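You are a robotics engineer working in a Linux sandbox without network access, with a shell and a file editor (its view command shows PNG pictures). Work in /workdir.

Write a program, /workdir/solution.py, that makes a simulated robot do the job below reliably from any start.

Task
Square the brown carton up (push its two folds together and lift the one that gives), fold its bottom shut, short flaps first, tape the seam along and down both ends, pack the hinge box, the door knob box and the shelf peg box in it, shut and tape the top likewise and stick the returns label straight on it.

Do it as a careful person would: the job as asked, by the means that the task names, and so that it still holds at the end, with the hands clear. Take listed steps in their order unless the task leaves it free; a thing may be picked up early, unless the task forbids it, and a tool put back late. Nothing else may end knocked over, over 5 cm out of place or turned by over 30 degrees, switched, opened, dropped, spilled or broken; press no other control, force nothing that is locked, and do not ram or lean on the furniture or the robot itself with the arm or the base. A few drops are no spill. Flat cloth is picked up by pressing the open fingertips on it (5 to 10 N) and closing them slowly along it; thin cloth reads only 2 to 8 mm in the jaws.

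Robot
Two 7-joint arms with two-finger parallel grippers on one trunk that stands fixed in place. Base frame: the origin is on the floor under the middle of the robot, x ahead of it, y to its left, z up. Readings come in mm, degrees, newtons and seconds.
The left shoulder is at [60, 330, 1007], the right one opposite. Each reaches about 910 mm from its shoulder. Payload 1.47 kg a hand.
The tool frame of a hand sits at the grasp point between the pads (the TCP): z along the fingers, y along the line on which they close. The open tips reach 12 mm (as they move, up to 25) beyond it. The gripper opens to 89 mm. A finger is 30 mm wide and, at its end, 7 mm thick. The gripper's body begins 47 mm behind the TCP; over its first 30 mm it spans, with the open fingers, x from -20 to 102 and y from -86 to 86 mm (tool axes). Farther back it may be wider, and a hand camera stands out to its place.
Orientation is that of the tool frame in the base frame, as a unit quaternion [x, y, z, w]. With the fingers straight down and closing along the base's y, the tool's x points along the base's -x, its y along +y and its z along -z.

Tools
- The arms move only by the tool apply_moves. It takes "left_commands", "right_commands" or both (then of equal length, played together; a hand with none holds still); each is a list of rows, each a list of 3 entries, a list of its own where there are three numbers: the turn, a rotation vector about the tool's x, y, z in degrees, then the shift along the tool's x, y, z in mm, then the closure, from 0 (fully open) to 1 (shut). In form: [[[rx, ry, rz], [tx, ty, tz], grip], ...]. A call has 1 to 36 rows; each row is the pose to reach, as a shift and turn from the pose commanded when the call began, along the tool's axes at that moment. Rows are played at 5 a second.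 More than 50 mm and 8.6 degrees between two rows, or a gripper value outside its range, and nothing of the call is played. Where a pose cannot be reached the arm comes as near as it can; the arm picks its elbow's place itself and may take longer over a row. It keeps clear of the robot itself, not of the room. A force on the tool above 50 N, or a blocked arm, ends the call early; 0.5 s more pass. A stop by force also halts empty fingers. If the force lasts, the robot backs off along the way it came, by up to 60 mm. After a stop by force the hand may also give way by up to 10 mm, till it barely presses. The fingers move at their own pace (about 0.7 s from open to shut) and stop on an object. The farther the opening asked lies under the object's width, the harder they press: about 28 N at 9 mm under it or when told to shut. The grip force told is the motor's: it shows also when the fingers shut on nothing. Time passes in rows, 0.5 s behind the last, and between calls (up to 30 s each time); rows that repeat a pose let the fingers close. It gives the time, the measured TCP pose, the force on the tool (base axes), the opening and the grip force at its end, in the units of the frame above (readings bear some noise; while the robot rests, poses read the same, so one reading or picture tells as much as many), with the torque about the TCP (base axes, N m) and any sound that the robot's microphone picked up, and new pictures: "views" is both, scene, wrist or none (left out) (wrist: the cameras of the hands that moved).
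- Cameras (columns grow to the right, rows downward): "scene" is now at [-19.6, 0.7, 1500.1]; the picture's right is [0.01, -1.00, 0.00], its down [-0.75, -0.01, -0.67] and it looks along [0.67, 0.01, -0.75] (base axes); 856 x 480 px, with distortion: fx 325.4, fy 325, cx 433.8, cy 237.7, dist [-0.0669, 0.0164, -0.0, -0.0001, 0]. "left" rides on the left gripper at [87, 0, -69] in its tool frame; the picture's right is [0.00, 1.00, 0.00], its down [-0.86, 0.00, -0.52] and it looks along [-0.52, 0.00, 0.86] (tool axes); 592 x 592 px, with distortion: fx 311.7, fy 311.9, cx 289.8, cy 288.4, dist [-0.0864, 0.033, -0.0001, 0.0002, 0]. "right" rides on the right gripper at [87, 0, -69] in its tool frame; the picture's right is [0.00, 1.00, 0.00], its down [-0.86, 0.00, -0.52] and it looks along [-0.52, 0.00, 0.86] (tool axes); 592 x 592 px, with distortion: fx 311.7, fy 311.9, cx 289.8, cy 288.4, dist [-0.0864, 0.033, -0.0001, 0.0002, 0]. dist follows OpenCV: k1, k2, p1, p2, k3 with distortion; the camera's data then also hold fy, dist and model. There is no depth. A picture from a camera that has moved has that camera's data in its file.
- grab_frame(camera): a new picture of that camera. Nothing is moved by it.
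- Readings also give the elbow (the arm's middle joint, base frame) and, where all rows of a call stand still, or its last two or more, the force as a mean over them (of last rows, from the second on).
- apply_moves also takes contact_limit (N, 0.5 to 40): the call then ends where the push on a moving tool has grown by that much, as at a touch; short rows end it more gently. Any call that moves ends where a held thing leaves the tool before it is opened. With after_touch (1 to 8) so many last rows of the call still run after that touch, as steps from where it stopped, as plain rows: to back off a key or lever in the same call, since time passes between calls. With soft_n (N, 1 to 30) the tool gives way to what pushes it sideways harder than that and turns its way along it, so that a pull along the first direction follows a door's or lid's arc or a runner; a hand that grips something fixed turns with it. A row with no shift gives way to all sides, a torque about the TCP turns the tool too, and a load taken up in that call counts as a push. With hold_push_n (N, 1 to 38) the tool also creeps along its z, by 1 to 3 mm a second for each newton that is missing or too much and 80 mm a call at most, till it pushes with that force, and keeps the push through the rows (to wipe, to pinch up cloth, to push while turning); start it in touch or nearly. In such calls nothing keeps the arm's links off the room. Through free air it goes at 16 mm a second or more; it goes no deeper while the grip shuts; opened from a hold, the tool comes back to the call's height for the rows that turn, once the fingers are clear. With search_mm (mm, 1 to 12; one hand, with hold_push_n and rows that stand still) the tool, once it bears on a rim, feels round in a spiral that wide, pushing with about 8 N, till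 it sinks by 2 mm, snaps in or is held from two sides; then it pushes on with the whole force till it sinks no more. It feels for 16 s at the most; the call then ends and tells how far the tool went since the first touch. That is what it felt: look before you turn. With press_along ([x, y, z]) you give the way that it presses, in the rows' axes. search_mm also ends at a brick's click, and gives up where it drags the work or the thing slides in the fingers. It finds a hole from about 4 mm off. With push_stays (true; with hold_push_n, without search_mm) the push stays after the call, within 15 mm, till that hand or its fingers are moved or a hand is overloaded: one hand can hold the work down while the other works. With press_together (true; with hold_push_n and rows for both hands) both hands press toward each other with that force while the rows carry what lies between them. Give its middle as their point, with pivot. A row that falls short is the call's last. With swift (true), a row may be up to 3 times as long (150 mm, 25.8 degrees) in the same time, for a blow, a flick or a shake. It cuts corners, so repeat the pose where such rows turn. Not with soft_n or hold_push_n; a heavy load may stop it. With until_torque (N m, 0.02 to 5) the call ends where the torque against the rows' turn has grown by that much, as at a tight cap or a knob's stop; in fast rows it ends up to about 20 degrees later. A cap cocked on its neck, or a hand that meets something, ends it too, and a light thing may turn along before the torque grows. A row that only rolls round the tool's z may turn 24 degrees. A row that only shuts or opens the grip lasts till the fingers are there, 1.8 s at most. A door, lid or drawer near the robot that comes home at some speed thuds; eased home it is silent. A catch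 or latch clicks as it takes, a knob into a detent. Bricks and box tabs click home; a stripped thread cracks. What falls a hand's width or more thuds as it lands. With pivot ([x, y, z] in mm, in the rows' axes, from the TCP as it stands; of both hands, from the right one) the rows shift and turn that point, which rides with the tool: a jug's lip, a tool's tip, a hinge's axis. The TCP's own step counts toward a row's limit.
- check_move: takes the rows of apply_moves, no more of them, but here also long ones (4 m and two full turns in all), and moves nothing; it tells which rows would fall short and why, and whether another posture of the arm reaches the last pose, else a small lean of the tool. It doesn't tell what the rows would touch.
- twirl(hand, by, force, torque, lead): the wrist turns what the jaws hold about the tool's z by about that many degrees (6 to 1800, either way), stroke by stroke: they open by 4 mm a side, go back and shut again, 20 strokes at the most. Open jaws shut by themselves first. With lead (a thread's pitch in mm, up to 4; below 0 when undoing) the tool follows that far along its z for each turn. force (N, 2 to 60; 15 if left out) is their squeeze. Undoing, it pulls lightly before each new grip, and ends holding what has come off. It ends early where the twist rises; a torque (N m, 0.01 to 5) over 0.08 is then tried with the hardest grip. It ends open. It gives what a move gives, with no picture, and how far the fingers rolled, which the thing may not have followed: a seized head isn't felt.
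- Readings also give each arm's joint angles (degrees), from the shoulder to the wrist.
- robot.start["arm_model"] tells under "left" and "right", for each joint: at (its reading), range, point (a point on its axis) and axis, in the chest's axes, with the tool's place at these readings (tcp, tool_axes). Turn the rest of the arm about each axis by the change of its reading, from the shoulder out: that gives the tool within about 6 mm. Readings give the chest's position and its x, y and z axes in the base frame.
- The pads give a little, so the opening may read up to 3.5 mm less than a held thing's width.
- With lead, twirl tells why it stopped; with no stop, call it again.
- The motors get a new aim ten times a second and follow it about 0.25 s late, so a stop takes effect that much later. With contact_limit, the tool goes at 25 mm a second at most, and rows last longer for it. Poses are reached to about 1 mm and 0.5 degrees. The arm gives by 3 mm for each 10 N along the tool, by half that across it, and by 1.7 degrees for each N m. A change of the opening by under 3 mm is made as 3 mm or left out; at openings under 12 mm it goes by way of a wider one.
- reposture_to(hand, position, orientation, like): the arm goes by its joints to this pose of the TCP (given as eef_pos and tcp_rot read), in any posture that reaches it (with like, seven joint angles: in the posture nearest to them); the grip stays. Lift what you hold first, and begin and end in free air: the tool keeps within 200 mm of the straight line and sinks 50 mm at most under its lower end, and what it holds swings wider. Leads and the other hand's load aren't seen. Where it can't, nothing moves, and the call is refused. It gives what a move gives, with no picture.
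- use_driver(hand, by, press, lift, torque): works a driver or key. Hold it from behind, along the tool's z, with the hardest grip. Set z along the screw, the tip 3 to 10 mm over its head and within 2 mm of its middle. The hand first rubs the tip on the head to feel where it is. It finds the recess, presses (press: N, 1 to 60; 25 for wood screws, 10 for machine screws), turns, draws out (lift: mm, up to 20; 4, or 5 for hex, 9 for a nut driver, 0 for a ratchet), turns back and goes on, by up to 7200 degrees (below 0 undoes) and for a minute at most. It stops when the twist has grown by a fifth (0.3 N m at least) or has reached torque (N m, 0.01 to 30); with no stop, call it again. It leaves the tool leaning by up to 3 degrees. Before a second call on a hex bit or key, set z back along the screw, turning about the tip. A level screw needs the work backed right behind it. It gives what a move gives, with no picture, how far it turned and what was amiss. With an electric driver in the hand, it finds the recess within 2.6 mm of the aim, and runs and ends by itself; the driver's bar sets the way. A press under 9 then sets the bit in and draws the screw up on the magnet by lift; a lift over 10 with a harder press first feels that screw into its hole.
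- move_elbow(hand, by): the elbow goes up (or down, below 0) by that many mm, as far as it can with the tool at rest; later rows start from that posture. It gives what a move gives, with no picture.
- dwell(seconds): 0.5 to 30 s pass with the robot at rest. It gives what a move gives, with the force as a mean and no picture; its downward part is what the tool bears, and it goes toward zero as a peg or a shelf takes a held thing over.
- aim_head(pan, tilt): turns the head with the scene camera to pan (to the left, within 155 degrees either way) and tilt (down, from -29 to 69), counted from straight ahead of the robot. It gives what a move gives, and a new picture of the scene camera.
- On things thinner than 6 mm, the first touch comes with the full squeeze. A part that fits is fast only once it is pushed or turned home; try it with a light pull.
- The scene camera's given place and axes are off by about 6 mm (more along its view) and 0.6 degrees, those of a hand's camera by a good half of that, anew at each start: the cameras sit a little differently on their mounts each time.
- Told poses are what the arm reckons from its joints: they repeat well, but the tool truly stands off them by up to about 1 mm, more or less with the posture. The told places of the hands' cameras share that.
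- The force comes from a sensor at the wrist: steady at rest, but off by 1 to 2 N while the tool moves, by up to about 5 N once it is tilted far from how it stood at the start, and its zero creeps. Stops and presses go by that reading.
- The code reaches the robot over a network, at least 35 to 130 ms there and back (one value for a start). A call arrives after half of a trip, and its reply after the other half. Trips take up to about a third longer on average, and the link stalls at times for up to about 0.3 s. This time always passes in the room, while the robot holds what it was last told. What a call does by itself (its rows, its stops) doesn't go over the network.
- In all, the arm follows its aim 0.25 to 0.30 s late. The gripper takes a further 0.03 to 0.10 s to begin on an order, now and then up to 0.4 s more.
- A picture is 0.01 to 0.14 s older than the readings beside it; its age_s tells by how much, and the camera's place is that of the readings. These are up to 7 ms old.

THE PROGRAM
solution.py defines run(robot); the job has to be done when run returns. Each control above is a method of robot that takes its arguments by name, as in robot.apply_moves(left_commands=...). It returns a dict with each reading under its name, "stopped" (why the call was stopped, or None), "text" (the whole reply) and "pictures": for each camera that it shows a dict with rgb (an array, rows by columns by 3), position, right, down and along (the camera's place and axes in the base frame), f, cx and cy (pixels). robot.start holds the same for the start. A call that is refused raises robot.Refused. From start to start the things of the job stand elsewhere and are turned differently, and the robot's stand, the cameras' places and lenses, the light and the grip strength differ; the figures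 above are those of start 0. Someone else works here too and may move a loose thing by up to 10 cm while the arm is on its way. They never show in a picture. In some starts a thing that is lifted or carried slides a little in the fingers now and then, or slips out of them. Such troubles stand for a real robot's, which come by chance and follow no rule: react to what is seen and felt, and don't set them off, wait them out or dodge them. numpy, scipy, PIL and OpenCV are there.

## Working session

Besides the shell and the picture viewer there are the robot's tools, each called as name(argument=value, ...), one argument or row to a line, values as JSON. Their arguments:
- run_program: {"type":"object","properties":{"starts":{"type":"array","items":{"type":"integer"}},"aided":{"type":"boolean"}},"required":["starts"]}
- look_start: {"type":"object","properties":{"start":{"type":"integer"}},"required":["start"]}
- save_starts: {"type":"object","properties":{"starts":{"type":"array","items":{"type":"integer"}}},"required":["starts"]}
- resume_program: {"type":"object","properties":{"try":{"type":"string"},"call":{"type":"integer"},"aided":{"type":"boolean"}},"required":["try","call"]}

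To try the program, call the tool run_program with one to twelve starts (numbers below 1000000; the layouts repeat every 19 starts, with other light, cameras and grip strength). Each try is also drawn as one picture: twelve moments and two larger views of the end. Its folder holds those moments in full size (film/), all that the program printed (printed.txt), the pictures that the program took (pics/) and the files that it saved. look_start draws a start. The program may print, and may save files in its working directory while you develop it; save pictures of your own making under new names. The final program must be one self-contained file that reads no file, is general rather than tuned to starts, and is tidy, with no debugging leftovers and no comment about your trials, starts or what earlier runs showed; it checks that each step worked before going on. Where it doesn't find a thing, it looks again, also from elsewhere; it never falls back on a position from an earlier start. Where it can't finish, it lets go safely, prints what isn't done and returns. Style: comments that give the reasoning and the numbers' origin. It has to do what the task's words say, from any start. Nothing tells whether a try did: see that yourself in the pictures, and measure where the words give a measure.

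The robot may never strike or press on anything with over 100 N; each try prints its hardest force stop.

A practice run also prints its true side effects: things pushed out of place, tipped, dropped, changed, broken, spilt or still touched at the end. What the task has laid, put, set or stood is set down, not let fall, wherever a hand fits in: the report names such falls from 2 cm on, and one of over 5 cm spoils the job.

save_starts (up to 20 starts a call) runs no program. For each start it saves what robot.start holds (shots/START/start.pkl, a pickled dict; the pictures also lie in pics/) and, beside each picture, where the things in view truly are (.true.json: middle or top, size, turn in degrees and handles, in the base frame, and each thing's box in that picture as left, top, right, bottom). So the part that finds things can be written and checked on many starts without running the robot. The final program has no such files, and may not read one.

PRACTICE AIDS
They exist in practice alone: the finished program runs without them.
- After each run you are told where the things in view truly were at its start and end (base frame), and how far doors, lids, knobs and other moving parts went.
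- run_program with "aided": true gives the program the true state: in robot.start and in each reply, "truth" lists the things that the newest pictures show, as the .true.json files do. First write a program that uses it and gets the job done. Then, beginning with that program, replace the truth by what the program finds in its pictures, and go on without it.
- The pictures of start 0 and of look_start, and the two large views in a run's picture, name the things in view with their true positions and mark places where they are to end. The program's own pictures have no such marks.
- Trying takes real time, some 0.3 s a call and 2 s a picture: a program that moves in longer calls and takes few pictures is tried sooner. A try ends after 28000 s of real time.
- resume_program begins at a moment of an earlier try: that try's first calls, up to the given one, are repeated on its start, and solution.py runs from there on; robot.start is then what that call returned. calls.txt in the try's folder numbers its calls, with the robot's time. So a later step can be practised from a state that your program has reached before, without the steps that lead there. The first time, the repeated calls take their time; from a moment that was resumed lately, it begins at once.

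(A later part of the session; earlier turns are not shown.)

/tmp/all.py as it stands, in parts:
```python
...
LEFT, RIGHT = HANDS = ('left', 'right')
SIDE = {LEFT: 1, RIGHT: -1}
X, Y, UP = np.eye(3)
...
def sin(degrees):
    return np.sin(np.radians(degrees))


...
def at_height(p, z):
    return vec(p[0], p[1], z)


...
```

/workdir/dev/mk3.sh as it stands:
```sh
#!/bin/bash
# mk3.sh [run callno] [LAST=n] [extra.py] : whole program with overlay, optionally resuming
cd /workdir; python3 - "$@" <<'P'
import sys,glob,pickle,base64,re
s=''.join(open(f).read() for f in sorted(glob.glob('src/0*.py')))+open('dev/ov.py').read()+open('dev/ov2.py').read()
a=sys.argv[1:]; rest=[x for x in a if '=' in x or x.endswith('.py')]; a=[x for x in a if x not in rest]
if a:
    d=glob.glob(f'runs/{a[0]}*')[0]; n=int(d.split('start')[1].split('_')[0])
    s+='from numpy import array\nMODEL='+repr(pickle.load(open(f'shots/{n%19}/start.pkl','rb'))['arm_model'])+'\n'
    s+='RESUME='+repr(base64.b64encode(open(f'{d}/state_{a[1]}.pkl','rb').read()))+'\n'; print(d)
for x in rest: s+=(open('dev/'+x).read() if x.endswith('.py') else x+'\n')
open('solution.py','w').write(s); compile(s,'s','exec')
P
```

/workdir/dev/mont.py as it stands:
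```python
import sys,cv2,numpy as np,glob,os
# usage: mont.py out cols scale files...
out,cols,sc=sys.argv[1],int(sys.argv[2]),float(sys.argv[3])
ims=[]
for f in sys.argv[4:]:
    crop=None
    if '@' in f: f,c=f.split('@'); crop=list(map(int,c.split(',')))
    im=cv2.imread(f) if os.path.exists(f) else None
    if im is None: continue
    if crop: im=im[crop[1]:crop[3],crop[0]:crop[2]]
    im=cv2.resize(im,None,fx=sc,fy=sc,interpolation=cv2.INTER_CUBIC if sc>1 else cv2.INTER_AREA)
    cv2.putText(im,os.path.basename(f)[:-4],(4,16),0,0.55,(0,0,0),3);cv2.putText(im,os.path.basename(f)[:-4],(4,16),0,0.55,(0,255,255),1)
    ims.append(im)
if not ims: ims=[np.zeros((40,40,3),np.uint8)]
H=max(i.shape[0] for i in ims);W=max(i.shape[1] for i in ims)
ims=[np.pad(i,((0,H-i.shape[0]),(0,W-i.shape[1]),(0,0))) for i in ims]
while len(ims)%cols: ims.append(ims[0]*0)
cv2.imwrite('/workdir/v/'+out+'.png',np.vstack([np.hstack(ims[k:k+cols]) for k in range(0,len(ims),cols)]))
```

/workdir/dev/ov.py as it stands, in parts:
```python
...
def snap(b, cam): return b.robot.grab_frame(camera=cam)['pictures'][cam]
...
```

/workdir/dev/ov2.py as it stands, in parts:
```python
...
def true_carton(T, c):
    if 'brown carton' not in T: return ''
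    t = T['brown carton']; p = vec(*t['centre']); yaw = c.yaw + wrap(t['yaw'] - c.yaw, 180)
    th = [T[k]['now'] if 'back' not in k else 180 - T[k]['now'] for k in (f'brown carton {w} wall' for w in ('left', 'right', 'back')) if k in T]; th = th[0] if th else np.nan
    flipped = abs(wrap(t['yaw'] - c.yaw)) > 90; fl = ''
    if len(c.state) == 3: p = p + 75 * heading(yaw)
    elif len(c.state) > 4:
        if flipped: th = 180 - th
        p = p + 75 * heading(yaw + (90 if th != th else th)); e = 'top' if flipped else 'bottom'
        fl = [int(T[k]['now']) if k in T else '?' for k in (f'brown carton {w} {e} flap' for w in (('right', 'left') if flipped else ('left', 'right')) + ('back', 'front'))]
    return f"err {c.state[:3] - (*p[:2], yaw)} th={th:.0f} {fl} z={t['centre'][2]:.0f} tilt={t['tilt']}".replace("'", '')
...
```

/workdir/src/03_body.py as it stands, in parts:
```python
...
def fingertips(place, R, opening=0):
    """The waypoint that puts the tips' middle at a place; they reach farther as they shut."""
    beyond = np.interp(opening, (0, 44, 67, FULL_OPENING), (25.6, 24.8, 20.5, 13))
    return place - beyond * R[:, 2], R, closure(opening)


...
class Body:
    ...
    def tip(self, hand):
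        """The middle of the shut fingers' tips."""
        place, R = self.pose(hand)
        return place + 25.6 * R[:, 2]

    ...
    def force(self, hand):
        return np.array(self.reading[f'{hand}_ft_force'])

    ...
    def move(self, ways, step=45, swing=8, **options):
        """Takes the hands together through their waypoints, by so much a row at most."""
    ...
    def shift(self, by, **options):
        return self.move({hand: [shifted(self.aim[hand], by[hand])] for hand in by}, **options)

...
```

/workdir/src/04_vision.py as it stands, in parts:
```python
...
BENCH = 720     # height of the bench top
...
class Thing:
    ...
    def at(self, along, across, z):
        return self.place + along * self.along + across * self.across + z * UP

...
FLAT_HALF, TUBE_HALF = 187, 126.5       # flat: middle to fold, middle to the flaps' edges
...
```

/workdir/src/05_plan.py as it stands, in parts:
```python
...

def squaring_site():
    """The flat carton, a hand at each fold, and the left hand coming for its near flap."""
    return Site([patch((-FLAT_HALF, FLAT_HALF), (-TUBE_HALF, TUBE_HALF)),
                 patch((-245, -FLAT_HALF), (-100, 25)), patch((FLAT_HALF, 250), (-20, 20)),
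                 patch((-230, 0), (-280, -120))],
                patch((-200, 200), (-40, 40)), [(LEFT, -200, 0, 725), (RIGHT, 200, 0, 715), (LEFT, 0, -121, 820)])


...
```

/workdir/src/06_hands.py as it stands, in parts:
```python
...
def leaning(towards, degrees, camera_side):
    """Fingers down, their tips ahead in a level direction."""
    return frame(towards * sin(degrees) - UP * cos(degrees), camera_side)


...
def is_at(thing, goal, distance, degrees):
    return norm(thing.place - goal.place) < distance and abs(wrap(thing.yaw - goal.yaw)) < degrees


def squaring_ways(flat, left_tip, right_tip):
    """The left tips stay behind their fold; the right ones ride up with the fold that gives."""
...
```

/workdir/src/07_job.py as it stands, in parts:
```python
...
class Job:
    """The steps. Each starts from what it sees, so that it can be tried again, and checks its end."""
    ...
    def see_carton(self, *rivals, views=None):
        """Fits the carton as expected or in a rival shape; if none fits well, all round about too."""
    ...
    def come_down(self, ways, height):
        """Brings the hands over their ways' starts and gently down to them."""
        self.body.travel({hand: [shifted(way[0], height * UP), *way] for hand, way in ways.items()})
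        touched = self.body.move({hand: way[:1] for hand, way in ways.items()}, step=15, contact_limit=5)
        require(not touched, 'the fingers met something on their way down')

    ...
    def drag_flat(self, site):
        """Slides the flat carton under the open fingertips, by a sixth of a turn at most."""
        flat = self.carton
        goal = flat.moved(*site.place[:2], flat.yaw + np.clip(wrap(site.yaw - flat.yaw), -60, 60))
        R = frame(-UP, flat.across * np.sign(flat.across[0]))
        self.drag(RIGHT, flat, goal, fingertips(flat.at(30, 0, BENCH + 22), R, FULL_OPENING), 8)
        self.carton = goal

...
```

```bash
cd /workdir; dev/L 1 xxxx 260; cat $(ls -d runs/* | tail -1)/trace.txt | sed 's/  */ /g;s/\[ /[/g' | head -14
```

```text
== runs/064_start13
[2] #38 row0 #53 |l tip=[484.4 -122.3 719. ] e=[-1.9 5.8 -0.3] F=[-7. 11.9 6.7] |r tip=[641.2 -468.3 729.7] e=[2.7 -7.9 2.2] F=[3.9 -8.8 -0.3]
 brown carton left wall [519.0, -194.0, 729.0] None None None 2.0
 brown carton back wall [596.0, -362.0, 732.0] None None None 178.0
 row1 #56 |l tip=[485.5 -123.1 719.1] e=[-2.5 8.6 -0.2] F=[-9.9 16.9 9.7] |r tip=[640.2 -469. 733.8] e=[3.4 -12.3 3.1] F=[6.4 -13.1 0.3]
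 brown carton left wall [520.0, -195.0, 729.0] None None None 2.0
 brown carton back wall [596.0, -364.0, 735.0] None None None 178.0
 row2 #59 |l tip=[493.2 -141. 719.4] e=[1. -0.1 0. ] F=[0.1 0.2 0.1] |r tip=[632.5 -446.8 730.9] e=[-0.2 0.9 -0.6] F=[0.1 0.3 -0.3]
 brown carton back wall [606.0, -383.0, 731.0] None None None 178.0
 brown carton left wall [528.0, -216.0, 728.0] None None None 2.0
 row3 #62 |l tip=[492.1 -140. 719.4] e=[0.3 -0.1 0. ] F=[0. 0. 0.5] |r tip=[633.3 -448.9 742.9] e=[-0.1 0.4 -0.3] F=[0. -0.1 0.1]
 brown carton back wall [606.0, -383.0, 731.0] None None None 178.0
 brown carton left wall [528.0, -216.0, 728.0] None None None 2.0
 row4 #65 |l tip=[489.5 -135.4 719.3] e=[-0.1 -0.1 -0.1] F=[0.3 0.3 0.3] |r tip=[636.3 -455.6 755.9] e=[0.2 -0.4 -0.1] F=[-0.2 0. 0. ]
 brown carton left wall [528.0, -216.0, 728.0] None None None 2.0
 brown carton back wall [606.0, -383.0, 731.0] None None None 178.0
 row0 #68 |l tip=[489.6 -135.6 719.3] e=[-0.1 -0.2 -0.1] F=[0.3 0.3 0. ] |r tip=[637.4 -458.2 773.3] e=[0. -0.3 -0.3] F=[0. 0.4 0. ]
 row1 #69 |l tip=[492.5 -142.6 719.3] e=[-0.1 -0.9 -0.1] F=[0.2 0.2 0.7] |r tip=[637.4 -457.1 796.5] e=[0.6 -0.2 -0.3] F=[0.1 0.4 -0.1]
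 brown carton left wall [528.0, -216.0, 728.0] None None None 2.0
 brown carton back wall [606.0, -383.0, 731.0] None None None 178.0
 row2 #72 |l tip=[496.5 -151.4 720.1] e=[-0.2 -0.6 0.4] F=[-0.1 0.5 0.6] |r tip=[635.6 -454.9 816.3] e=[-0.2 -0.2 -0.5] F=[0.2 0. 0.1]
 row3 #73 |l tip=[502. -162.3 720.5] e=[-0.1 -0. -0.2] F=[0. 0.5 -0.2] |r tip=[634.7 -452.3 833. ] e=[-0. -0. -0.3] F=[-0.1 0.3 0.2]
 row4 #74 |l tip=[508.3 -177.3 721.9] e=[-0.6 -0.3 0.1] F=[0.4 0.2 0.3] |r tip=[633. -448.2 844.9] e=[-0. 0.4 -0.4] F=[0.1 0.2 -0.4]
 row5 #75 |l tip=[520.9 -202.5 723.2] e=[0.3 -0.1 0.4] F=[-0.5 1.3 1.2] |r tip=[631.1 -444.6 857. ] e=[0. -0.3 -0.5] F=[-0.2 0. -0.1]
 row6 #76 |l tip=[532. -225.9 724.4] e=[0.5 -0. 1. ] F=[-0.8 1.7 1.9] |r tip=[629.8 -441.3 859.3] e=[0.3 -0.3 -0.8] F=[0.4 -0.2 -0.4]
 row7 #77 |l tip=[538.3 -240.2 724. ] e=[-0.1 0.9 0.3] F=[-0.3 1.9 2. ] |r tip=[629.2 -438.7 859. ] e=[0.7 0. -0.5] F=[0. 0.1 0.1]
 see #87 m=0.68 [583 -335 -65 3] d=79/0 err [-3.6 3.7 -0.2] th=2 z=722 tilt=0
 trouble #87 [450. 150. 1130.] [450. -419. 1128.] TROUBLE the carton has not opened
end wall 140
#39 t=60 app |l [449.6 147.4 1103.7] F=[0.1 0. 0. ] w=59.5 |r [499.8 -407.9 1110.9] F=[0.2 0.2 0.1] w=88.9
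#40 t=63 app |l [454.5 128.4 1116.7] F=[0.1 0. 0.3] w=88.9 |r [459.7 -412.3 1108.2] F=[0.3 0.2 -0.1] w=88.9
#44 t=65 app |l [470.1 128.4 1116.9] F=[0. 0. 0.4] w=88.9 |r [498.9 -412.6 1108.1] F=[-0.1 -0.1 0.5] w=88.9
#45 t=70 app |l [476.6 -109.3 828.1] F=[-0.1 -0.3 0.3] w=0.0 |r [650.3 -482.6 826.4] F=[-0.1 -0.2 0.1] w=0.0
#46 t=75 app |l [477.4 -109.7 736. ] F=[0. -0.2 0.1] w=0.0 |r [649.8 -483.8 736.9] F=[0. 0. 0.1] w=0.0
#47 t=78 app |l [477.6 -109.2 719.4] F=[-0.5 0.5 0.7] w=0.0 STOP
#48 t=79 app |l [477.7 -109.4 719.4] F=[-0.1 0.4 0.5] w=0.0
#49 t=82 app |r [649.9 -483.6 718.9] F=[-0.1 0. 0.9] w=0.0 STOP
#50 t=83 app |r [649.6 -483.2 727.3] F=[-0.1 -0.2 0.2] w=0.0
#51 t=85 app |l [482.8 -121.9 719.5] F=[-0.2 0.2 0.3] w=0.0
#52 t=87 app |r [641.9 -467.7 727.5] F=[0. -0.2 -0.3] w=0.0 STOP
#53 t=88 app |l [484.4 -122.3 719. ] F=[-7. 11.9 6.7] w=0.0 |r [641.2 -468.3 729.7] F=[3.9 -8.8 -0.3] w=0.0
#56 t=89 app |l [485.5 -123.1 719.1] F=[-9.9 16.9 9.7] w=0.0 |r [640.2 -469. 733.8] F=[6.4 -13.1 0.3] w=0.0
#59 t=91 app |l [493.2 -141. 719.4] F=[0.1 0.2 0.1] w=0.0 |r [632.5 -446.8 730.9] F=[0.1 0.3 -0.3] w=0.0
```

```bash
cd /workdir/runs/064_start13 && ls *.png | head -20 && python3 ../../dev/mont.py a 3 1.3 0054_right.png@130,250,450,520 0057_right.png@130,250,450,520 0060_right.png@130,250,450,520 0055_left.png@130,250,450,520 0058_left.png@130,250,450,520 0061_left.png@130,250,450,520
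```

```text
0041_left.png
0042_right.png
0043_scene.png
0054_right.png
0055_left.png
0057_right.png
0058_left.png
0060_right.png
0061_left.png
0063_right.png
0064_left.png
0066_right.png
0067_left.png
0070_right.png
0071_left.png
0085_left.png
0086_right.png
0087_scene.png
0088_scene.png
film.png
```

View /workdir/v/a.png

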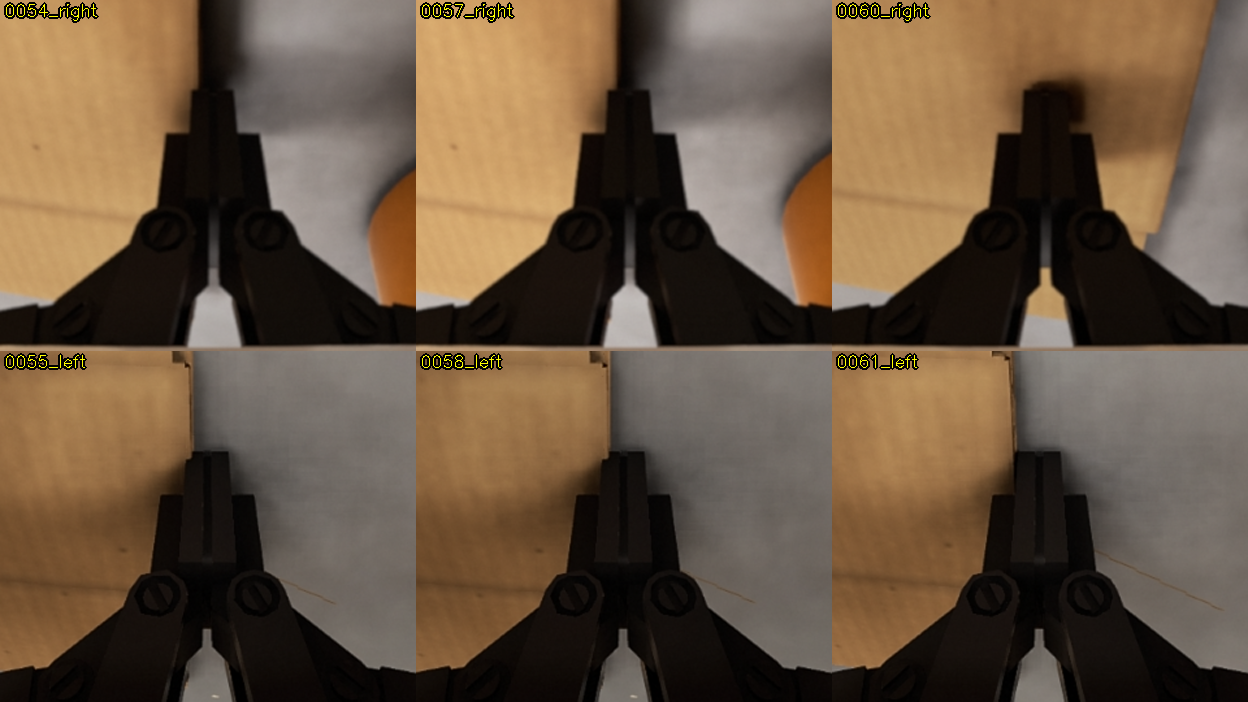

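```bash
cd /workdir && cat > dev/x_sq.py <<'E'

def _sq(self):
    body, site = self.body, self.sites['squaring']
    flat = self.see_carton()
    if not is_at(flat, site, 18, 8):
        self.drag_flat(site); flat = self.see_carton()
    tips = {hand: flat.at(-SIDE[hand] * (FLAT_HALF + 19), 0, BENCH + 17) for hand in HANDS}
    ways = squaring_ways(flat, *[at_height(tips[hand], BENCH + 4) for hand in HANDS])
    self.come_down({hand: [fingertips(tips[hand], way[0][1]), *way] for hand, way in ways.items()}, 90)
    for hand, lift in ((LEFT, 0.5), (RIGHT, 0.5)):
        body.shift({hand: -24 * UP}, step=1.5, contact_limit=2)
        body.shift({hand: lift * UP})
    body.shift({LEFT: 13 * flat.along}, step=3)
    body.shift({RIGHT: -35 * flat.along}, step=3, contact_limit=3)
    l, r = body.tip(LEFT), body.tip(RIGHT); print('tips', l, r, (r - l) @ flat.along)
    def put(sq, z, ll, rl, **o):
        body.move({LEFT: [fingertips(l + sq * flat.along + UP * (7 * sin(ll) - .8), leaning(flat.along, ll, -flat.across))], RIGHT: [fingertips(r - sq * flat.along + z * UP, leaning(-flat.along, rl, flat.across))]}, step=3)
    for lift, rise, ll, rl in TESTS:
        print('test', lift, rise, ll, rl)
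        put(-3, lift, ll, rl)
        for sq in (8, 12, 15, 18, 21, 24, 27):
            put(sq, lift + (rise if sq > 8 else 0), ll, rl)
            F = -body.force(RIGHT) @ -flat.along; gap = (body.tip(RIGHT) - body.tip(LEFT)) @ flat.along
            self.robot.T = {}; snap(body, 'scene'); T = self.robot.T
            th = [T[k]['now'] if 'back' not in k else round(180 - T[k]['now'], 1) for k in (f'brown carton {w} wall' for w in ('left', 'right', 'back')) if k in T]
            print(f'   sq {sq} F={F:.1f} Fz={body.force(RIGHT)[2]:.1f} Fl={body.force(LEFT)} gap={gap:.1f} z={body.tip(RIGHT)[2] - r[2]:.1f} th={th[:1]}', T.get('brown carton back wall', {}).get('centre'))
            if F > 38 or F < 3 or (th and th[0] > 4): break
        put(-3, lift + rise, ll, rl)
        if F < 3: break
    raise SystemExit
Job.square_up = _sq
TESTS = [(1, 3, 7, 8), (3, 3, 7, 8), (5, 3, 7, 8), (5, 0, 7, 8)]
E
dev/mk3.sh 063_start13 38 LAST=3 ALLOW=0 x_sq.py
```

```text
runs/063_start13
```

resume_program(
  try="063_start13",
  call=38,
  aided=true,
)

```text
start 13: the program ran to its end; ended at 118 s after 52 calls; force stops 0; side effects: returns right is still touched; returns back is still touched; picture: runs/065_start13/film.png
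truly, at the start (base frame, mm): brown carton middle [534.0, -228.0, 722.0], turned -65.0 degrees; hinge box middle [549.0, -6.0, 738.0], turned -105.0 degrees; brown carton inside top [494.0, -247.0, 798.0], turned -65.0 degrees; door knob box middle [715.0, 141.0, 739.0], turned 173.0 degrees; shelf peg box middle [451.0, 109.0, 735.0], turned 72.0 degrees; returns label middle [723.0, 14.0, 795.0], turned -90.0 degrees; brown carton left bottom flap middle [442.0, -232.0, 728.0], turned to 0.0 degrees (shut 90.0, open 0.0); brown carton front bottom flap middle [453.0, -266.0, 722.0], turned to 0.0 degrees (shut 90.0, open 0.0); brown carton left wall middle [519.0, -196.0, 728.0], turned to 2.0 degrees (shut 90.0, open 0.0); brown carton back bottom flap middle [517.0, -401.0, 731.0], turned to 0.0 degrees (shut 90.0, open 0.0); brown carton back wall middle [597.0, -364.0, 731.0], turned to 178.0 degrees (shut 90.0, open 0.0); brown carton left top flap middle [596.0, -160.0, 728.0], turned to 0.0 degrees (shut 90.0, open 0.0); brown carton front top flap middle [614.0, -190.0, 722.0], turned to 0.0 degrees (shut 90.0, open 0.0); brown carton back top flap middle [678.0, -326.0, 731.0], turned to 0.0 degrees (shut 90.0, open 0.0); label feeder middle [749.0, 14.0, 757.0], turned -90.0 degrees; red tape gun middle [612.0, -606.0, 749.0], turned 10.0 degrees
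truly, at the end (base frame, mm): brown carton middle [535.0, -234.0, 722.0], turned -65.0 degrees; hinge box middle [584.0, 135.0, 738.0], turned -102.0 degrees; brown carton inside top [495.0, -253.0, 799.0], turned -65.0 degrees; door knob box middle [715.0, 141.0, 739.0], turned 173.0 degrees; shelf peg box middle [451.0, 109.0, 735.0], turned 72.0 degrees; returns label middle [723.0, 14.0, 795.0], turned -90.0 degrees; brown carton right wall middle [614.0, -402.0, 724.0], turned to 2.0 degrees (shut 90.0, open 0.0); brown carton left wall middle [521.0, -202.0, 728.0], turned to 2.0 degrees (shut 90.0, open 0.0); brown carton back wall middle [599.0, -370.0, 731.0], turned to 178.0 degrees (shut 90.0, open 0.0); red tape gun middle [612.0, -606.0, 749.0], turned 10.0 degrees; brown carton right top flap middle [691.0, -366.0, 724.0], turned to -0.0 degrees (shut 90.0, open 0.0); brown carton left top flap middle [598.0, -166.0, 728.0], turned to 0.0 degrees (shut 90.0, open 0.0); brown carton left bottom flap middle [444.0, -238.0, 728.0], turned to 0.0 degrees (shut 90.0, open 0.0); brown carton back bottom flap middle [518.0, -407.0, 731.0], turned to 0.0 degrees (shut 90.0, open 0.0); brown carton back top flap middle [679.0, -332.0, 731.0], turned to 0.0 degrees (shut 90.0, open 0.0); brown carton front top flap middle [616.0, -196.0, 722.0], turned to 0.0 degrees (shut 90.0, open 0.0)
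truly, parts that move: brown carton left bottom flap turns from 90 (shut) to 0 (open) degrees: 0 at the start, 0 to 0 on the way, 0 at the end; brown carton front bottom flap turns from 90 (shut) to 0 (open) degrees: 0 at the start, 0 to 0 on the way, 0 at the end; brown carton left wall turns from 90 (shut) to 0 (open) degrees: 2 at the start, 2 to 6.1 on the way, 2 at the end; brown carton back bottom flap turns from 90 (shut) to 0 (open) degrees: 0 at the start, 0 to 0 on the way, 0 at the end; brown carton back wall turns from 90 (shut) to 0 (open) degrees: 178 at the start, 174 to 178 on the way, 178 at the end; brown carton left top flap turns from 90 (shut) to 0 (open) degrees: 0 at the start, 0 to 0 on the way, 0 at the end; brown carton front top flap turns from 90 (shut) to 0 (open) degrees: 0 at the start, 0 to 0 on the way, 0 at the end; brown carton back top flap turns from 90 (shut) to 0 (open) degrees: 0 at the start, 0 to 0 on the way, 0 at the end
```

```bash
cd /workdir; dev/L 1 xxxx 260
```

```text
== runs/065_start13
[2] #38 tips [484.1 -120.1 719.9] [645.1 -472. 719.1] 386.9878295325775
test 1 3 7 8
 sq 8 F=11.2 Fz=-0.5 Fl=[-6.5 11.8 7.2] gap=386.6 z=4.4 th=[2.0] [595.0, -362.0, 733.0]
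 sq 12 F=16.4 Fz=0.4 Fl=[-10.7 17. 9.7] gap=385.9 z=8.6 th=[4.8] [595.0, -363.0, 738.0]
test 3 3 7 8
 sq 8 F=6.7 Fz=-0.3 Fl=[-4.1 8. 4.5] gap=380.6 z=5.1 th=[2.0] [596.0, -365.0, 732.0]
 sq 12 F=12.3 Fz=-0.1 Fl=[-8.2 13.2 7.5] gap=380.5 z=9.2 th=[2.0] [596.0, -366.0, 735.0]
 sq 15 F=17.8 Fz=0.2 Fl=[-10.4 17.3 10.1] gap=380.0 z=11.6 th=[2.0] [595.0, -367.0, 736.0]
 sq 18 F=20.6 Fz=0.5 Fl=[-13.6 21.5 12.7] gap=379.6 z=12.8 th=[5.5] [595.0, -367.0, 740.0]
test 5 3 7 8
 sq 8 F=6.9 Fz=-0.3 Fl=[-3.8 7.7 4.2] gap=380.3 z=6.5 th=[2.0] [595.0, -365.0, 732.0]
 sq 12 F=12.2 Fz=-0.3 Fl=[-7. 12. 5.6] gap=379.5 z=11.3 th=[2.1] [595.0, -366.0, 735.0]
 sq 15 F=15.9 Fz=0.2 Fl=[-10.1 16.4 8.1] gap=379.3 z=12.8 th=[2.1] [595.0, -367.0, 736.0]
 sq 18 F=20.2 Fz=0.1 Fl=[-13.4 21.3 11.3] gap=379.2 z=13.5 th=[2.8] [595.0, -367.0, 737.0]
 sq 21 F=24.0 Fz=1.2 Fl=[-15.7 25.6 13.3] gap=379.2 z=15.7 th=[6.1] [594.0, -368.0, 741.0]
test 5 0 7 8
 sq 8 F=7.8 Fz=-0.5 Fl=[-4.6 7.9 4.9] gap=380.3 z=6.6 th=[2.1] [596.0, -366.0, 732.0]
 sq 12 F=13.2 Fz=-0.7 Fl=[-7.4 12.6 6.9] gap=379.8 z=8.2 th=[2.2] [595.0, -366.0, 733.0]
 sq 15 F=17.0 Fz=-0.1 Fl=[-10.2 17. 9.1] gap=379.3 z=10.3 th=[4.0] [595.0, -367.0, 736.0]
 sq 18 F=20.0 Fz=-0.1 Fl=[-12.7 21.6 12.5] gap=379.3 z=11.0 th=[4.3] [595.0, -367.0, 737.0]
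end wall 100
```

```bash
cd /workdir && ls dev | tr '\n' ' '; echo; for d in runs/00[2-9]* runs/01[0-2]*; do echo "== $d"; (cat $d/log.txt 2>/dev/null || cat $d/printed.txt) | sed 's/  */ /g;s/\[ /[/g' | cut -c1-170 | head -14; done 2>/dev/null | head -120
```

```text
L M e1.py e10.py e11.py e12.py e13.py e14.py e15.py e16.py e17.py e18.py e19.py e2.py e20.py e21.py e22.py e23.py e24.py e25.py e26.py e27.py e28.py e29.py e3.py e30.py e31.py e32.py e33.py e34.py e35.py e4.py e5.py e6.py e7.py e8.py e9.py ed.py flip0.py gripview.py gun0.py kin.py km.py lay.py lay0.pkl lay1.pkl lay10.pkl lay11.pkl lay12.pkl lay13.pkl lay14.pkl lay15.pkl lay16.pkl lay17.pkl lay18.pkl lay2.pkl lay3.pkl lay4.pkl lay5.pkl lay6.pkl lay7.pkl lay8.pkl lay9.pkl lib0.py mk.sh mk2.sh mk3.sh mock.py mont.py o2.py off.py ov.py ov2.py rect.py s1.py t1.py t2.py x_sq.py 
== runs/002_start18
== runs/003_start0
/workdir/runs/003_start0 ['.link', 'solution.py', 'printed.txt', 'pics']
['stopped', 'text', 'time_s', 'left_eef_pos', 'left_tcp_rot', 'left_ft_force', 'left_moment', 'left_width', 'left_grasp_force', 'left_joint angles', 'left_elbow', 'right_
[{'name': 'brown carton', 'centre': [629.0, -155.0, 722.0], 'size': [220.0, 101.0, 4.0], 'yaw': -90.0, 'tilt': 0, 'foot_top_z': [720.0, 723.0]}, {'name': 'hinge box', 'ce
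a t=2.2 | l p=[449.5 300. 1049.8] e=[-0.5 0. -0.2] a=0.0 F=[-0.3 -0.6 0.3] w=88.8 | r p=[560. -500.4 999.7] e=[0. -0.4 -0.3] a=0.1 F=[0.1 0.3 0.8] w=88.8
time_s: 2.2
left_eef_pos: [449.5, 300.0, 1049.8]
left_tcp_rot: [0.0, 1.0, 0.0, 0.0]
left_ft_force: [-0.3, -0.6, 0.3]
left_moment: [0.09, -0.04, 0.0]
left_width: 88.8
left_grasp_force: 0.0
left_joint angles: [31.2, -18.9, -22.8, 120.7, -7.4, 76.8, -168.8]
left_elbow: [28.8, 373.1, 1300.0]
right_eef_pos: [560.0, -500.4, 999.7]
== runs/004_start0
time_s: 4.7
left_eef_pos: [449.9, 249.9, 1050.0]
left_tcp_rot: [0.0, 1.0, 0.0, 0.0]
left_ft_force: [-0.6, 0.1, 0.2]
left_moment: [-0.02, -0.09, 0.01]
left_width: 88.8
left_grasp_force: 0.0
left_joint angles: [33.7, -16.8, -19.1, 119.5, -5.6, 76.5, -163.4]
left_elbow: [38.9, 365.0, 1302.0]
right_eef_pos: [559.7, -499.9, 999.6]
right_tcp_rot: [1.0, -0.002, 0.0, 0.002]
right_ft_force: [-0.2, 0.0, 0.0]
right_moment: [-0.01, -0.02, -0.01]
right_width: 88.8
== runs/005_start0
REFUSED it found no way there; nothing moved
Traceback (most recent call last):
 File "solution.py", line 162, in run
 b.repost('left', p, R); print(b.q('left'))
 ~~~~~~~~^^^^^^^^^^^^^^
 File "solution.py", line 128, in _repost
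 s.last = s.r.reposture_to(hand=h, position=[float(v) for v in p], orientation=Rot.from_matrix(R).as_quat().tolist(), like=[float(v) for v in like])
 ~~~~~~~~~~~~~~~~^^^^^^^^^^^^^^^^^^^^^^^^^^^^^^^^^^^^^^^^^^^^^^^^^^^^^^^^^^^^^^^^^^^^^^^^^^^^^^^^^^^^^^^^^^^^^^^^^^^^^^^^^^^^^^^^^^^^^^^^^^
== runs/006_start0
[-6.5 45.6 19.7 77.5 65.1 102.9 149.1]
x t=20.1 | l p=[558.1 25.8 1024.4] e=[-0.3 0. -0.1] a=0.1 F=[-0.2 0. 0.6] w=88.8 | r p=[520.1 -200.6 949.7] e=[0.1 -0.6 -0.3] a=0.3 F=[0.4 -0.1 -0.1] w=0.0
[-6.9 2.8 22.9 116.9 -1.2 60.6 -73.6]
half t=24.8 | l p=[558. 25.8 1024.5] e=[-0.4 0. -0. ] a=0.1 F=[-0.3 0. 0.7] w=88.8 | r p=[520.1 -200.4 949.9] e=[0.1 -0.4 -0.1] a=0.2 F=[0.2 -0.2 0. ] w=44.4
STOPPED stopped in row 9 (right hand): the force on the tool changed by as much as was asked; the commanded pose now lies on the row's line, as far along as the tool got
touch 0 t=32.6 | r p=[520.4 -470.2 733.2] e=[0. 0. 0.] a=0.0 F=[-0.3 0.6 1.2] w=88.8
STOPPED stopped in row 7 (right hand): the force on the tool changed by as much as was asked; the commanded pose now lies on the row's line, as far along as the tool got
touch 0.25 t=37.8 | r p=[519.8 -470. 740.5] e=[0. 0. 0.] a=0.0 F=[0.2 0.3 0.8] w=66.9
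STOPPED stopped in row 6 (right hand): the force on the tool changed by as much as was asked; the commanded pose now lies on the row's line, as far along as the tool got
touch 0.5 t=42.6 | r p=[519.5 -470.2 744.8] e=[0. 0. 0.] a=0.0 F=[-0.2 0.4 1.5] w=44.1
STOPPED stopped in row 6 (right hand): the force on the tool changed by as much as was asked; the commanded pose now lies on the row's line, as far along as the tool got
touch 0.75 t=47.4 | r p=[519.9 -469.3 746.3] e=[0. 0. 0.] a=0.0 F=[0. 0. 0.7] w=21.9
STOPPED stopped in row 6 (right hand): the force on the tool changed by as much as was asked; the commanded pose now lies on the row's line, as far along as the tool got
touch 1 t=51.7 | r p=[520.6 -470.3 745.6] e=[0. 0. 0.] a=0.0 F=[0.1 0. 0.2] w=0.0
== runs/007_start0
[17.8 33.9 16. 84.6 1. 56.7 30.3] [-39.1 30.9 18.3 91. 23.2 74.5 -31.4]
down t=14.9 | l p=[629.3 -25.2 747.9] e=[0.3 -0.3 0.4] a=0.1 F=[-0.9 0. 0.1] w=0.0 | r p=[629.9 -443.8 747.4] e=[0.9 0.6 1.4] a=0.2 F=[0.1 0.1 0.1] w=0.0
left in t=16.2 | l p=[629.4 -32.4 747.7] e=[0.4 -0.5 0.2] a=0.1 F=[0. 0.1 -0.2] w=0.0 | r p=[629.8 -444. 747.3] e=[0.8 0.4 1.3] a=0.2 F=[0.2 0.2 0.2] w=0.0
STOPPED stopped in row 8 (right hand): the force on the tool changed by as much as was asked; the commanded pose now lies on the row's line, as far along as the tool got
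right in t=18.4 | l p=[629.9 -29.9 747.6] e=[0.9 2. 0.1] a=0.2 F=[0.1 1.5 0.1] w=0.0 | r p=[629.9 -428.4 747.8] e=[0. 0. 0.] a=0.0 F=[0.3 -0.6 0.1] w=0.0
 [1] carton [629.0, -150.0, 722.0] yaw -90.0 tilt 0; left wall=2.0; left t=0.0; left b=0.0; right b=-0.0; back wall=178.0; gun [663.0, -570.0, 749.0] 4.0 0; front t=0.0; 
th 5 t=20.3 | l p=[629.8 -30.3 747.3] e=[0.8 1.6 -0.2] a=0.2 F=[-0.1 0.2 0. ] w=0.0 | r p=[628.6 -428.9 759.3] e=[-1.3 -1.1 -1.6] a=0.2 F=[0.2 0.2 0. ] w=0.0
 [2] carton [629.0, -151.0, 722.0] yaw -90.0 tilt 0; left wall=2.0; left t=0.0; left b=0.0; right b=-0.0; back wall=178.0; gun [663.0, -570.0, 749.0] 4.0 0; front t=0.0; 
th 10 t=21.6 | l p=[629.8 -30.3 747.4] e=[0.8 1.6 -0.1] a=0.2 F=[-0.1 0. -0.1] w=0.0 | r p=[628.8 -427.5 771.6] e=[-1.1 -1.4 -2.2] a=0.0 F=[0.2 -0.2 -0.4] w=0.0
 [3] carton [629.0, -151.0, 722.0] yaw -90.0 tilt 0; left wall=2.0; left t=0.0; left b=0.0; back wall=178.0; right b=-0.0; front t=0.0; gun [663.0, -570.0, 749.0] 4.0 0; 
th 20 t=23.1 | l p=[629.8 -30.3 747.3] e=[0.8 1.6 -0.2] a=0.2 F=[-0.2 0.1 -0.1] w=0.0 | r p=[628.6 -419.6 796.9] e=[-1.3 -0.2 -2.2] a=0.0 F=[0. 0.1 -0.2] w=0.0
 [4] carton [629.0, -151.0, 722.0] yaw -90.0 tilt 0; left wall=2.0; left t=0.0; left b=0.0; back wall=178.0; right b=-0.0; front t=0.0; front b=0.0; back b=0.0; back t=0.
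th 35 t=24.9 | l p=[629.8 -30.3 747.4] e=[0.8 1.6 -0.1] a=0.2 F=[-0.2 0.2 0. ] w=0.0 | r p=[628.8 -401.8 831.5] e=[-1.1 -0.5 -2.3] a=0.0 F=[-0.1 -0.1 0.1] w=0.0
 [5] carton [629.0, -151.0, 722.0] yaw -90.0 tilt 0; left wall=2.0; left t=0.0; left b=0.0; back wall=178.0; right b=-0.0; front t=0.0; front b=0.0; back b=0.0; back t=0.
== runs/008_start0
[12.6 38. 26.3 79.5 -12.3 62.9 38.6] [-35.5 23.2 22.1 99.7 2.7 61.7 -16.2]
down t=14.7 | l p=[629.2 -27.5 747.9] e=[0.2 -0. 0. ] a=0.3 F=[-0.4 0.3 0. ] w=0.0 | r p=[629. -434.8 747.9] e=[0. 0.3 -0.1] a=0.2 F=[0.2 0.1 0.2] w=0.0
left in t=16.0 | l p=[628.8 -34.6 747.8] e=[-0.2 -0.1 -0.1] a=0.2 F=[-0.1 -0.2 -0.1] w=0.0 | r p=[628.9 -434.8 747.8] e=[-0.1 0.3 -0.2] a=0.2 F=[0.2 0. 0.1] w=0.0
STOPPED stopped in row 7 (right hand): the force on the tool changed by as much as was asked; the commanded pose now lies on the row's line, as far along as the tool got
right in t=18.1 | l p=[629.6 -32. 747.9] e=[0.6 2.5 0. ] a=0.2 F=[-0.1 1.8 0.3] w=0.0 | r p=[628.9 -421.2 748.6] e=[0. 0. 0.] a=0.0 F=[0. -0.9 0. ] w=0.0
 [1] carton [629.0, -151.0, 722.0] yaw -90.0 tilt 0; left wall=2.0; left t=0.0; left b=0.0; back wall=178.0; gun [662.0, -556.0, 749.0] 10.0 0; front t=0.0; front b=0.0; 
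press t=19.9 | l p=[629.7 -30.8 747.9] e=[0.7 3.7 0. ] a=0.2 F=[-0.5 3.4 1. ] w=0.0 | r p=[628.7 -419.2 748.4] e=[0. 0. 0.] a=0.0 F=[0.2 -4.3 -0.1] w=0.0
time_s: 19.9
left_eef_pos: [629.7, -30.8, 747.9]
left_tcp_rot: [0.999, -0.001, -0.001, 0.049]
left_ft_force: [-0.5, 3.4, 1.0]
left_mean force: [-0.41, 2.85, 0.87]
left_moment: [0.05, -0.04, -0.01]
left_width: 0.0
== runs/009_start0
push t=28.4 | l p=[630.7 -28.2 747.8] e=[0.2 0.6 0.1] a=0.0 F=[-0.8 6.5 1.8] w=0.0 | r p=[629.6 -412.7 793.7] e=[0.2 -2.7 0.6] a=0.2 F=[0.1 -7.9 0.5] w=0.0
 [1] carton [630.0, -145.0, 735.0] yaw -90.0 tilt 7; left wall=2.1; left t=0.0; left b=0.0; back wall=177.9; front t=0.0; front b=0.0; back t=0.0; back b=0.0; gun [662.0,
push t=30.0 | l p=[631.4 -26.6 747.6] e=[0.9 2.2 -0.1] a=0.3 F=[-0.9 8.1 2.2] w=0.0 | r p=[629.6 -410.8 794.1] e=[0.2 -4.8 1. ] a=0.4 F=[0.1 -9.9 0.9] w=0.0
 [2] carton [630.0, -144.0, 735.0] yaw -90.0 tilt 7; left wall=2.1; left t=0.0; left b=0.0; back wall=177.9; front t=0.0; front b=0.0; back t=0.0; back b=0.0; gun [662.0,
push t=31.5 | l p=[631.8 -25.3 747.7] e=[1.3 3.5 0. ] a=0.4 F=[-0.5 9.7 2.2] w=0.0 | r p=[629. -408.9 794.5] e=[-0.4 -6.9 1.4] a=0.6 F=[-0.1 -11.5 1.1] w=0.0
 [3] carton [630.0, -142.0, 735.0] yaw -91.0 tilt 7; left wall=2.1; left t=0.0; left b=0.0; back wall=177.9; front t=0.0; front b=0.0; back t=0.0; back b=0.0; gun [662.0,
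push t=33.1 | l p=[632.4 -23.6 747.9] e=[1.9 5.2 0.2] a=0.5 F=[-1.2 11.8 3.1] w=0.0 | r p=[629.4 -406.8 794.4] e=[0. -8.8 1.3] a=0.9 F=[0.3 -14.2 1.6] w=0.0
 [4] carton [631.0, -140.0, 735.0] yaw -91.0 tilt 7; left wall=2.1; left t=0.0; left b=0.0; back wall=177.9; front t=-0.0; front b=0.0; back t=0.0; back b=0.0; gun [662.0
push t=34.7 | l p=[632.8 -22.1 747.6] e=[2.3 6.7 -0.1] a=0.7 F=[-1. 13.7 3.5] w=0.0 | r p=[628.8 -404.8 795.4] e=[-0.6 -10.8 2.3] a=1.1 F=[0.2 -16. 2.1] w=0.0
 [5] carton [631.0, -138.0, 736.0] yaw -91.0 tilt 7; left wall=2.1; left t=0.0; left b=0.0; back wall=177.9; front t=-0.0; front b=0.0; back t=0.0; back b=0.0; gun [662.0
push t=36.3 | l p=[633.8 -20.6 747.7] e=[3.3 8.2 0. ] a=0.8 F=[-1. 15.2 4. ] w=0.0 | r p=[629.9 -402.9 795.8] e=[0. 0. 0.] a=0.0 F=[0. -18.3 2.4] w=0.0
 [6] carton [632.0, -136.0, 736.0] yaw -91.0 tilt 7; left wall=2.1; left t=0.0; left b=0.0; back wall=177.9; front t=-0.0; front b=0.0; back t=0.0; back b=0.0; gun [662.0
push t=37.9 | l p=[634. -19.1 747.6] e=[3.5 9.7 -0.1] a=1.0 F=[-1. 17.3 4.2] w=0.0 | r p=[629.3 -401. 795.3] e=[-0.6 -2.1 -0.5] a=0.2 F=[0.2 -20.6 2.6] w=0.0
 [7] carton [632.0, -135.0, 736.0] yaw -91.0 tilt 7; left wall=2.1; left t=0.0; left b=0.0; back wall=177.9; front t=-0.0; front b=0.0; back t=0.0; back b=0.0; gun [662.0
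== runs/010_start0
down t=13.1 | l p=[629.1 -27.3 755.5] e=[0.1 -0.4 0.2] a=0.3 F=[-0.8 -0.6 0.4] w=0.0 | r p=[628.8 -434.1 754.8] e=[-0.2 -0.6 -0.5] a=0.1 F=[0.1 0. 0.3] w=0.0
STOPPED stopped in row 9 (left hand): the force on the tool changed by as much as was asked; the commanded pose now lies on the row's line, as far along as the tool got
table t=15.5 | l p=[629.6 -27.1 744.5] e=[0. 0. 0.] a=0.0 F=[-0.2 -0.2 0.7] w=0.0 | r p=[628.9 -434. 755. ] e=[-0.1 -0.5 -0.3] a=0.1 F=[0.1 -0.1 0.2] w=0.0
STOPPED stopped in row 8 (right hand): the force on the tool changed by as much as was asked; the commanded pose now lies on the row's line, as far along as the tool got
table t=18.6 | l p=[629.5 -27. 744.5] e=[-0.1 0.1 -0.5] a=0.0 F=[-0.5 0.3 0.7] w=0.0 | r p=[629.3 -434.1 745.9] e=[0. 0. 0.] a=0.0 F=[0.4 0.3 0.7] w=0.0
left in t=20.7 | l p=[629.1 -34.5 744.6] e=[-0.5 -0.4 -0.4] a=0.0 F=[-0.5 -0.3 -0.2] w=0.0 | r p=[629.1 -433.9 754. ] e=[-0.2 0.2 -0.4] a=0.0 F=[0.1 0.1 -0.1] w=0.0
STOPPED stopped in row 7 (right hand): the force on the tool changed by as much as was asked; the commanded pose now lies on the row's line, as far along as the tool got
right in t=22.7 | l p=[629.9 -33. 745.3] e=[0.3 1.1 0.3] a=0.0 F=[-0.4 0.1 0.5] w=0.0 | r p=[628.7 -421.4 754.2] e=[0. 0. 0.] a=0.0 F=[0.3 0. 0.3] w=0.0
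 [1] carton [629.0, -152.0, 722.0] yaw -90.0 tilt 0; left wall=2.0; left t=0.0; left b=0.0; back wall=178.0; gun [662.0, -556.0, 749.0] 10.0 0; front t=0.0; back b=0.0; b
push t=23.9 | l p=[630.4 -33.5 745.4] e=[0.8 2.6 0.4] a=0.3 F=[-0.8 2.3 0.9] w=0.0 | r p=[628.6 -421.1 754.3] e=[-0.1 -1.7 0.1] a=0.2 F=[0.3 -2.6 0. ] w=0.0
 [2] carton [629.0, -152.0, 722.0] yaw -90.0 tilt 0; left wall=2.0; left t=0.0; left b=0.0; back wall=178.0; gun [662.0, -556.0, 749.0] 10.0 0; front t=0.0; back b=0.0; b
push t=25.1 | l p=[631.4 -34.1 745.3] e=[1.8 4. 0.3] a=0.3 F=[-0.8 5.1 1.3] w=0.0 | r p=[628.4 -421.1 754.5] e=[-0.3 -3.7 0.3] a=0.4 F=[0.2 -4.8 -0.1] w=0.0
 [3] carton [630.0, -152.0, 722.0] yaw -90.0 tilt 0; left wall=2.0; left t=0.0; back wall=178.0; left b=0.0; right b=-0.0; gun [662.0, -556.0, 749.0] 10.0 0; front t=0.0;
```

```bash
cd /workdir/runs/063_start15 && ls *scene.png | tr '\n' ' '; python3 ../../dev/mont.py a 2 0.9 0209_scene.png 0310_scene.png; sed -n 290,316p calls.txt | tr '\n' ';'
```

```text
0001_scene.png 0015_scene.png 0057_scene.png 0071_scene.png 0094_scene.png 0113_scene.png 0130_scene.png 0148_scene.png 0169_scene.png 0191_scene.png 0209_scene.png 0231_scene.png 0236_scene.png 0249_scene.png 0310_scene.png 0344_scene.png 0349_scene.png 0363_scene.png 0426_scene.png 0460_scene.png 0465_scene.png 0478_scene.png 0543_scene.png 0577_scene.png 0582_scene.png 0595_scene.png 0656_scene.png 0690_scene.png 290 508.0 s reposture_to;291 509.5 s reposture_to;292 512.3 s apply_moves;293 514.8 s apply_moves;294 515.6 s apply_moves;295 516.4 s apply_moves;296 517.2 s apply_moves;297 518.0 s apply_moves;298 518.8 s apply_moves;299 519.6 s apply_moves;300 520.4 s apply_moves;301 528.2 s apply_moves;302 532.9 s apply_moves;303 533.7 s apply_moves;304 534.5 s apply_moves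;305 535.3 s apply_moves;306 536.1 s apply_moves;307 536.9 s apply_moves;308 539.4 s apply_moves;309 540.2 s apply_moves;310 540.3 s grab_frame;311 542.2 s apply_moves;312 543.7 s apply_moves;313 545.3 s apply_moves;314 547.6 s apply_moves;315 549.9 s apply_moves;316 550.0 s grab_frame;
```

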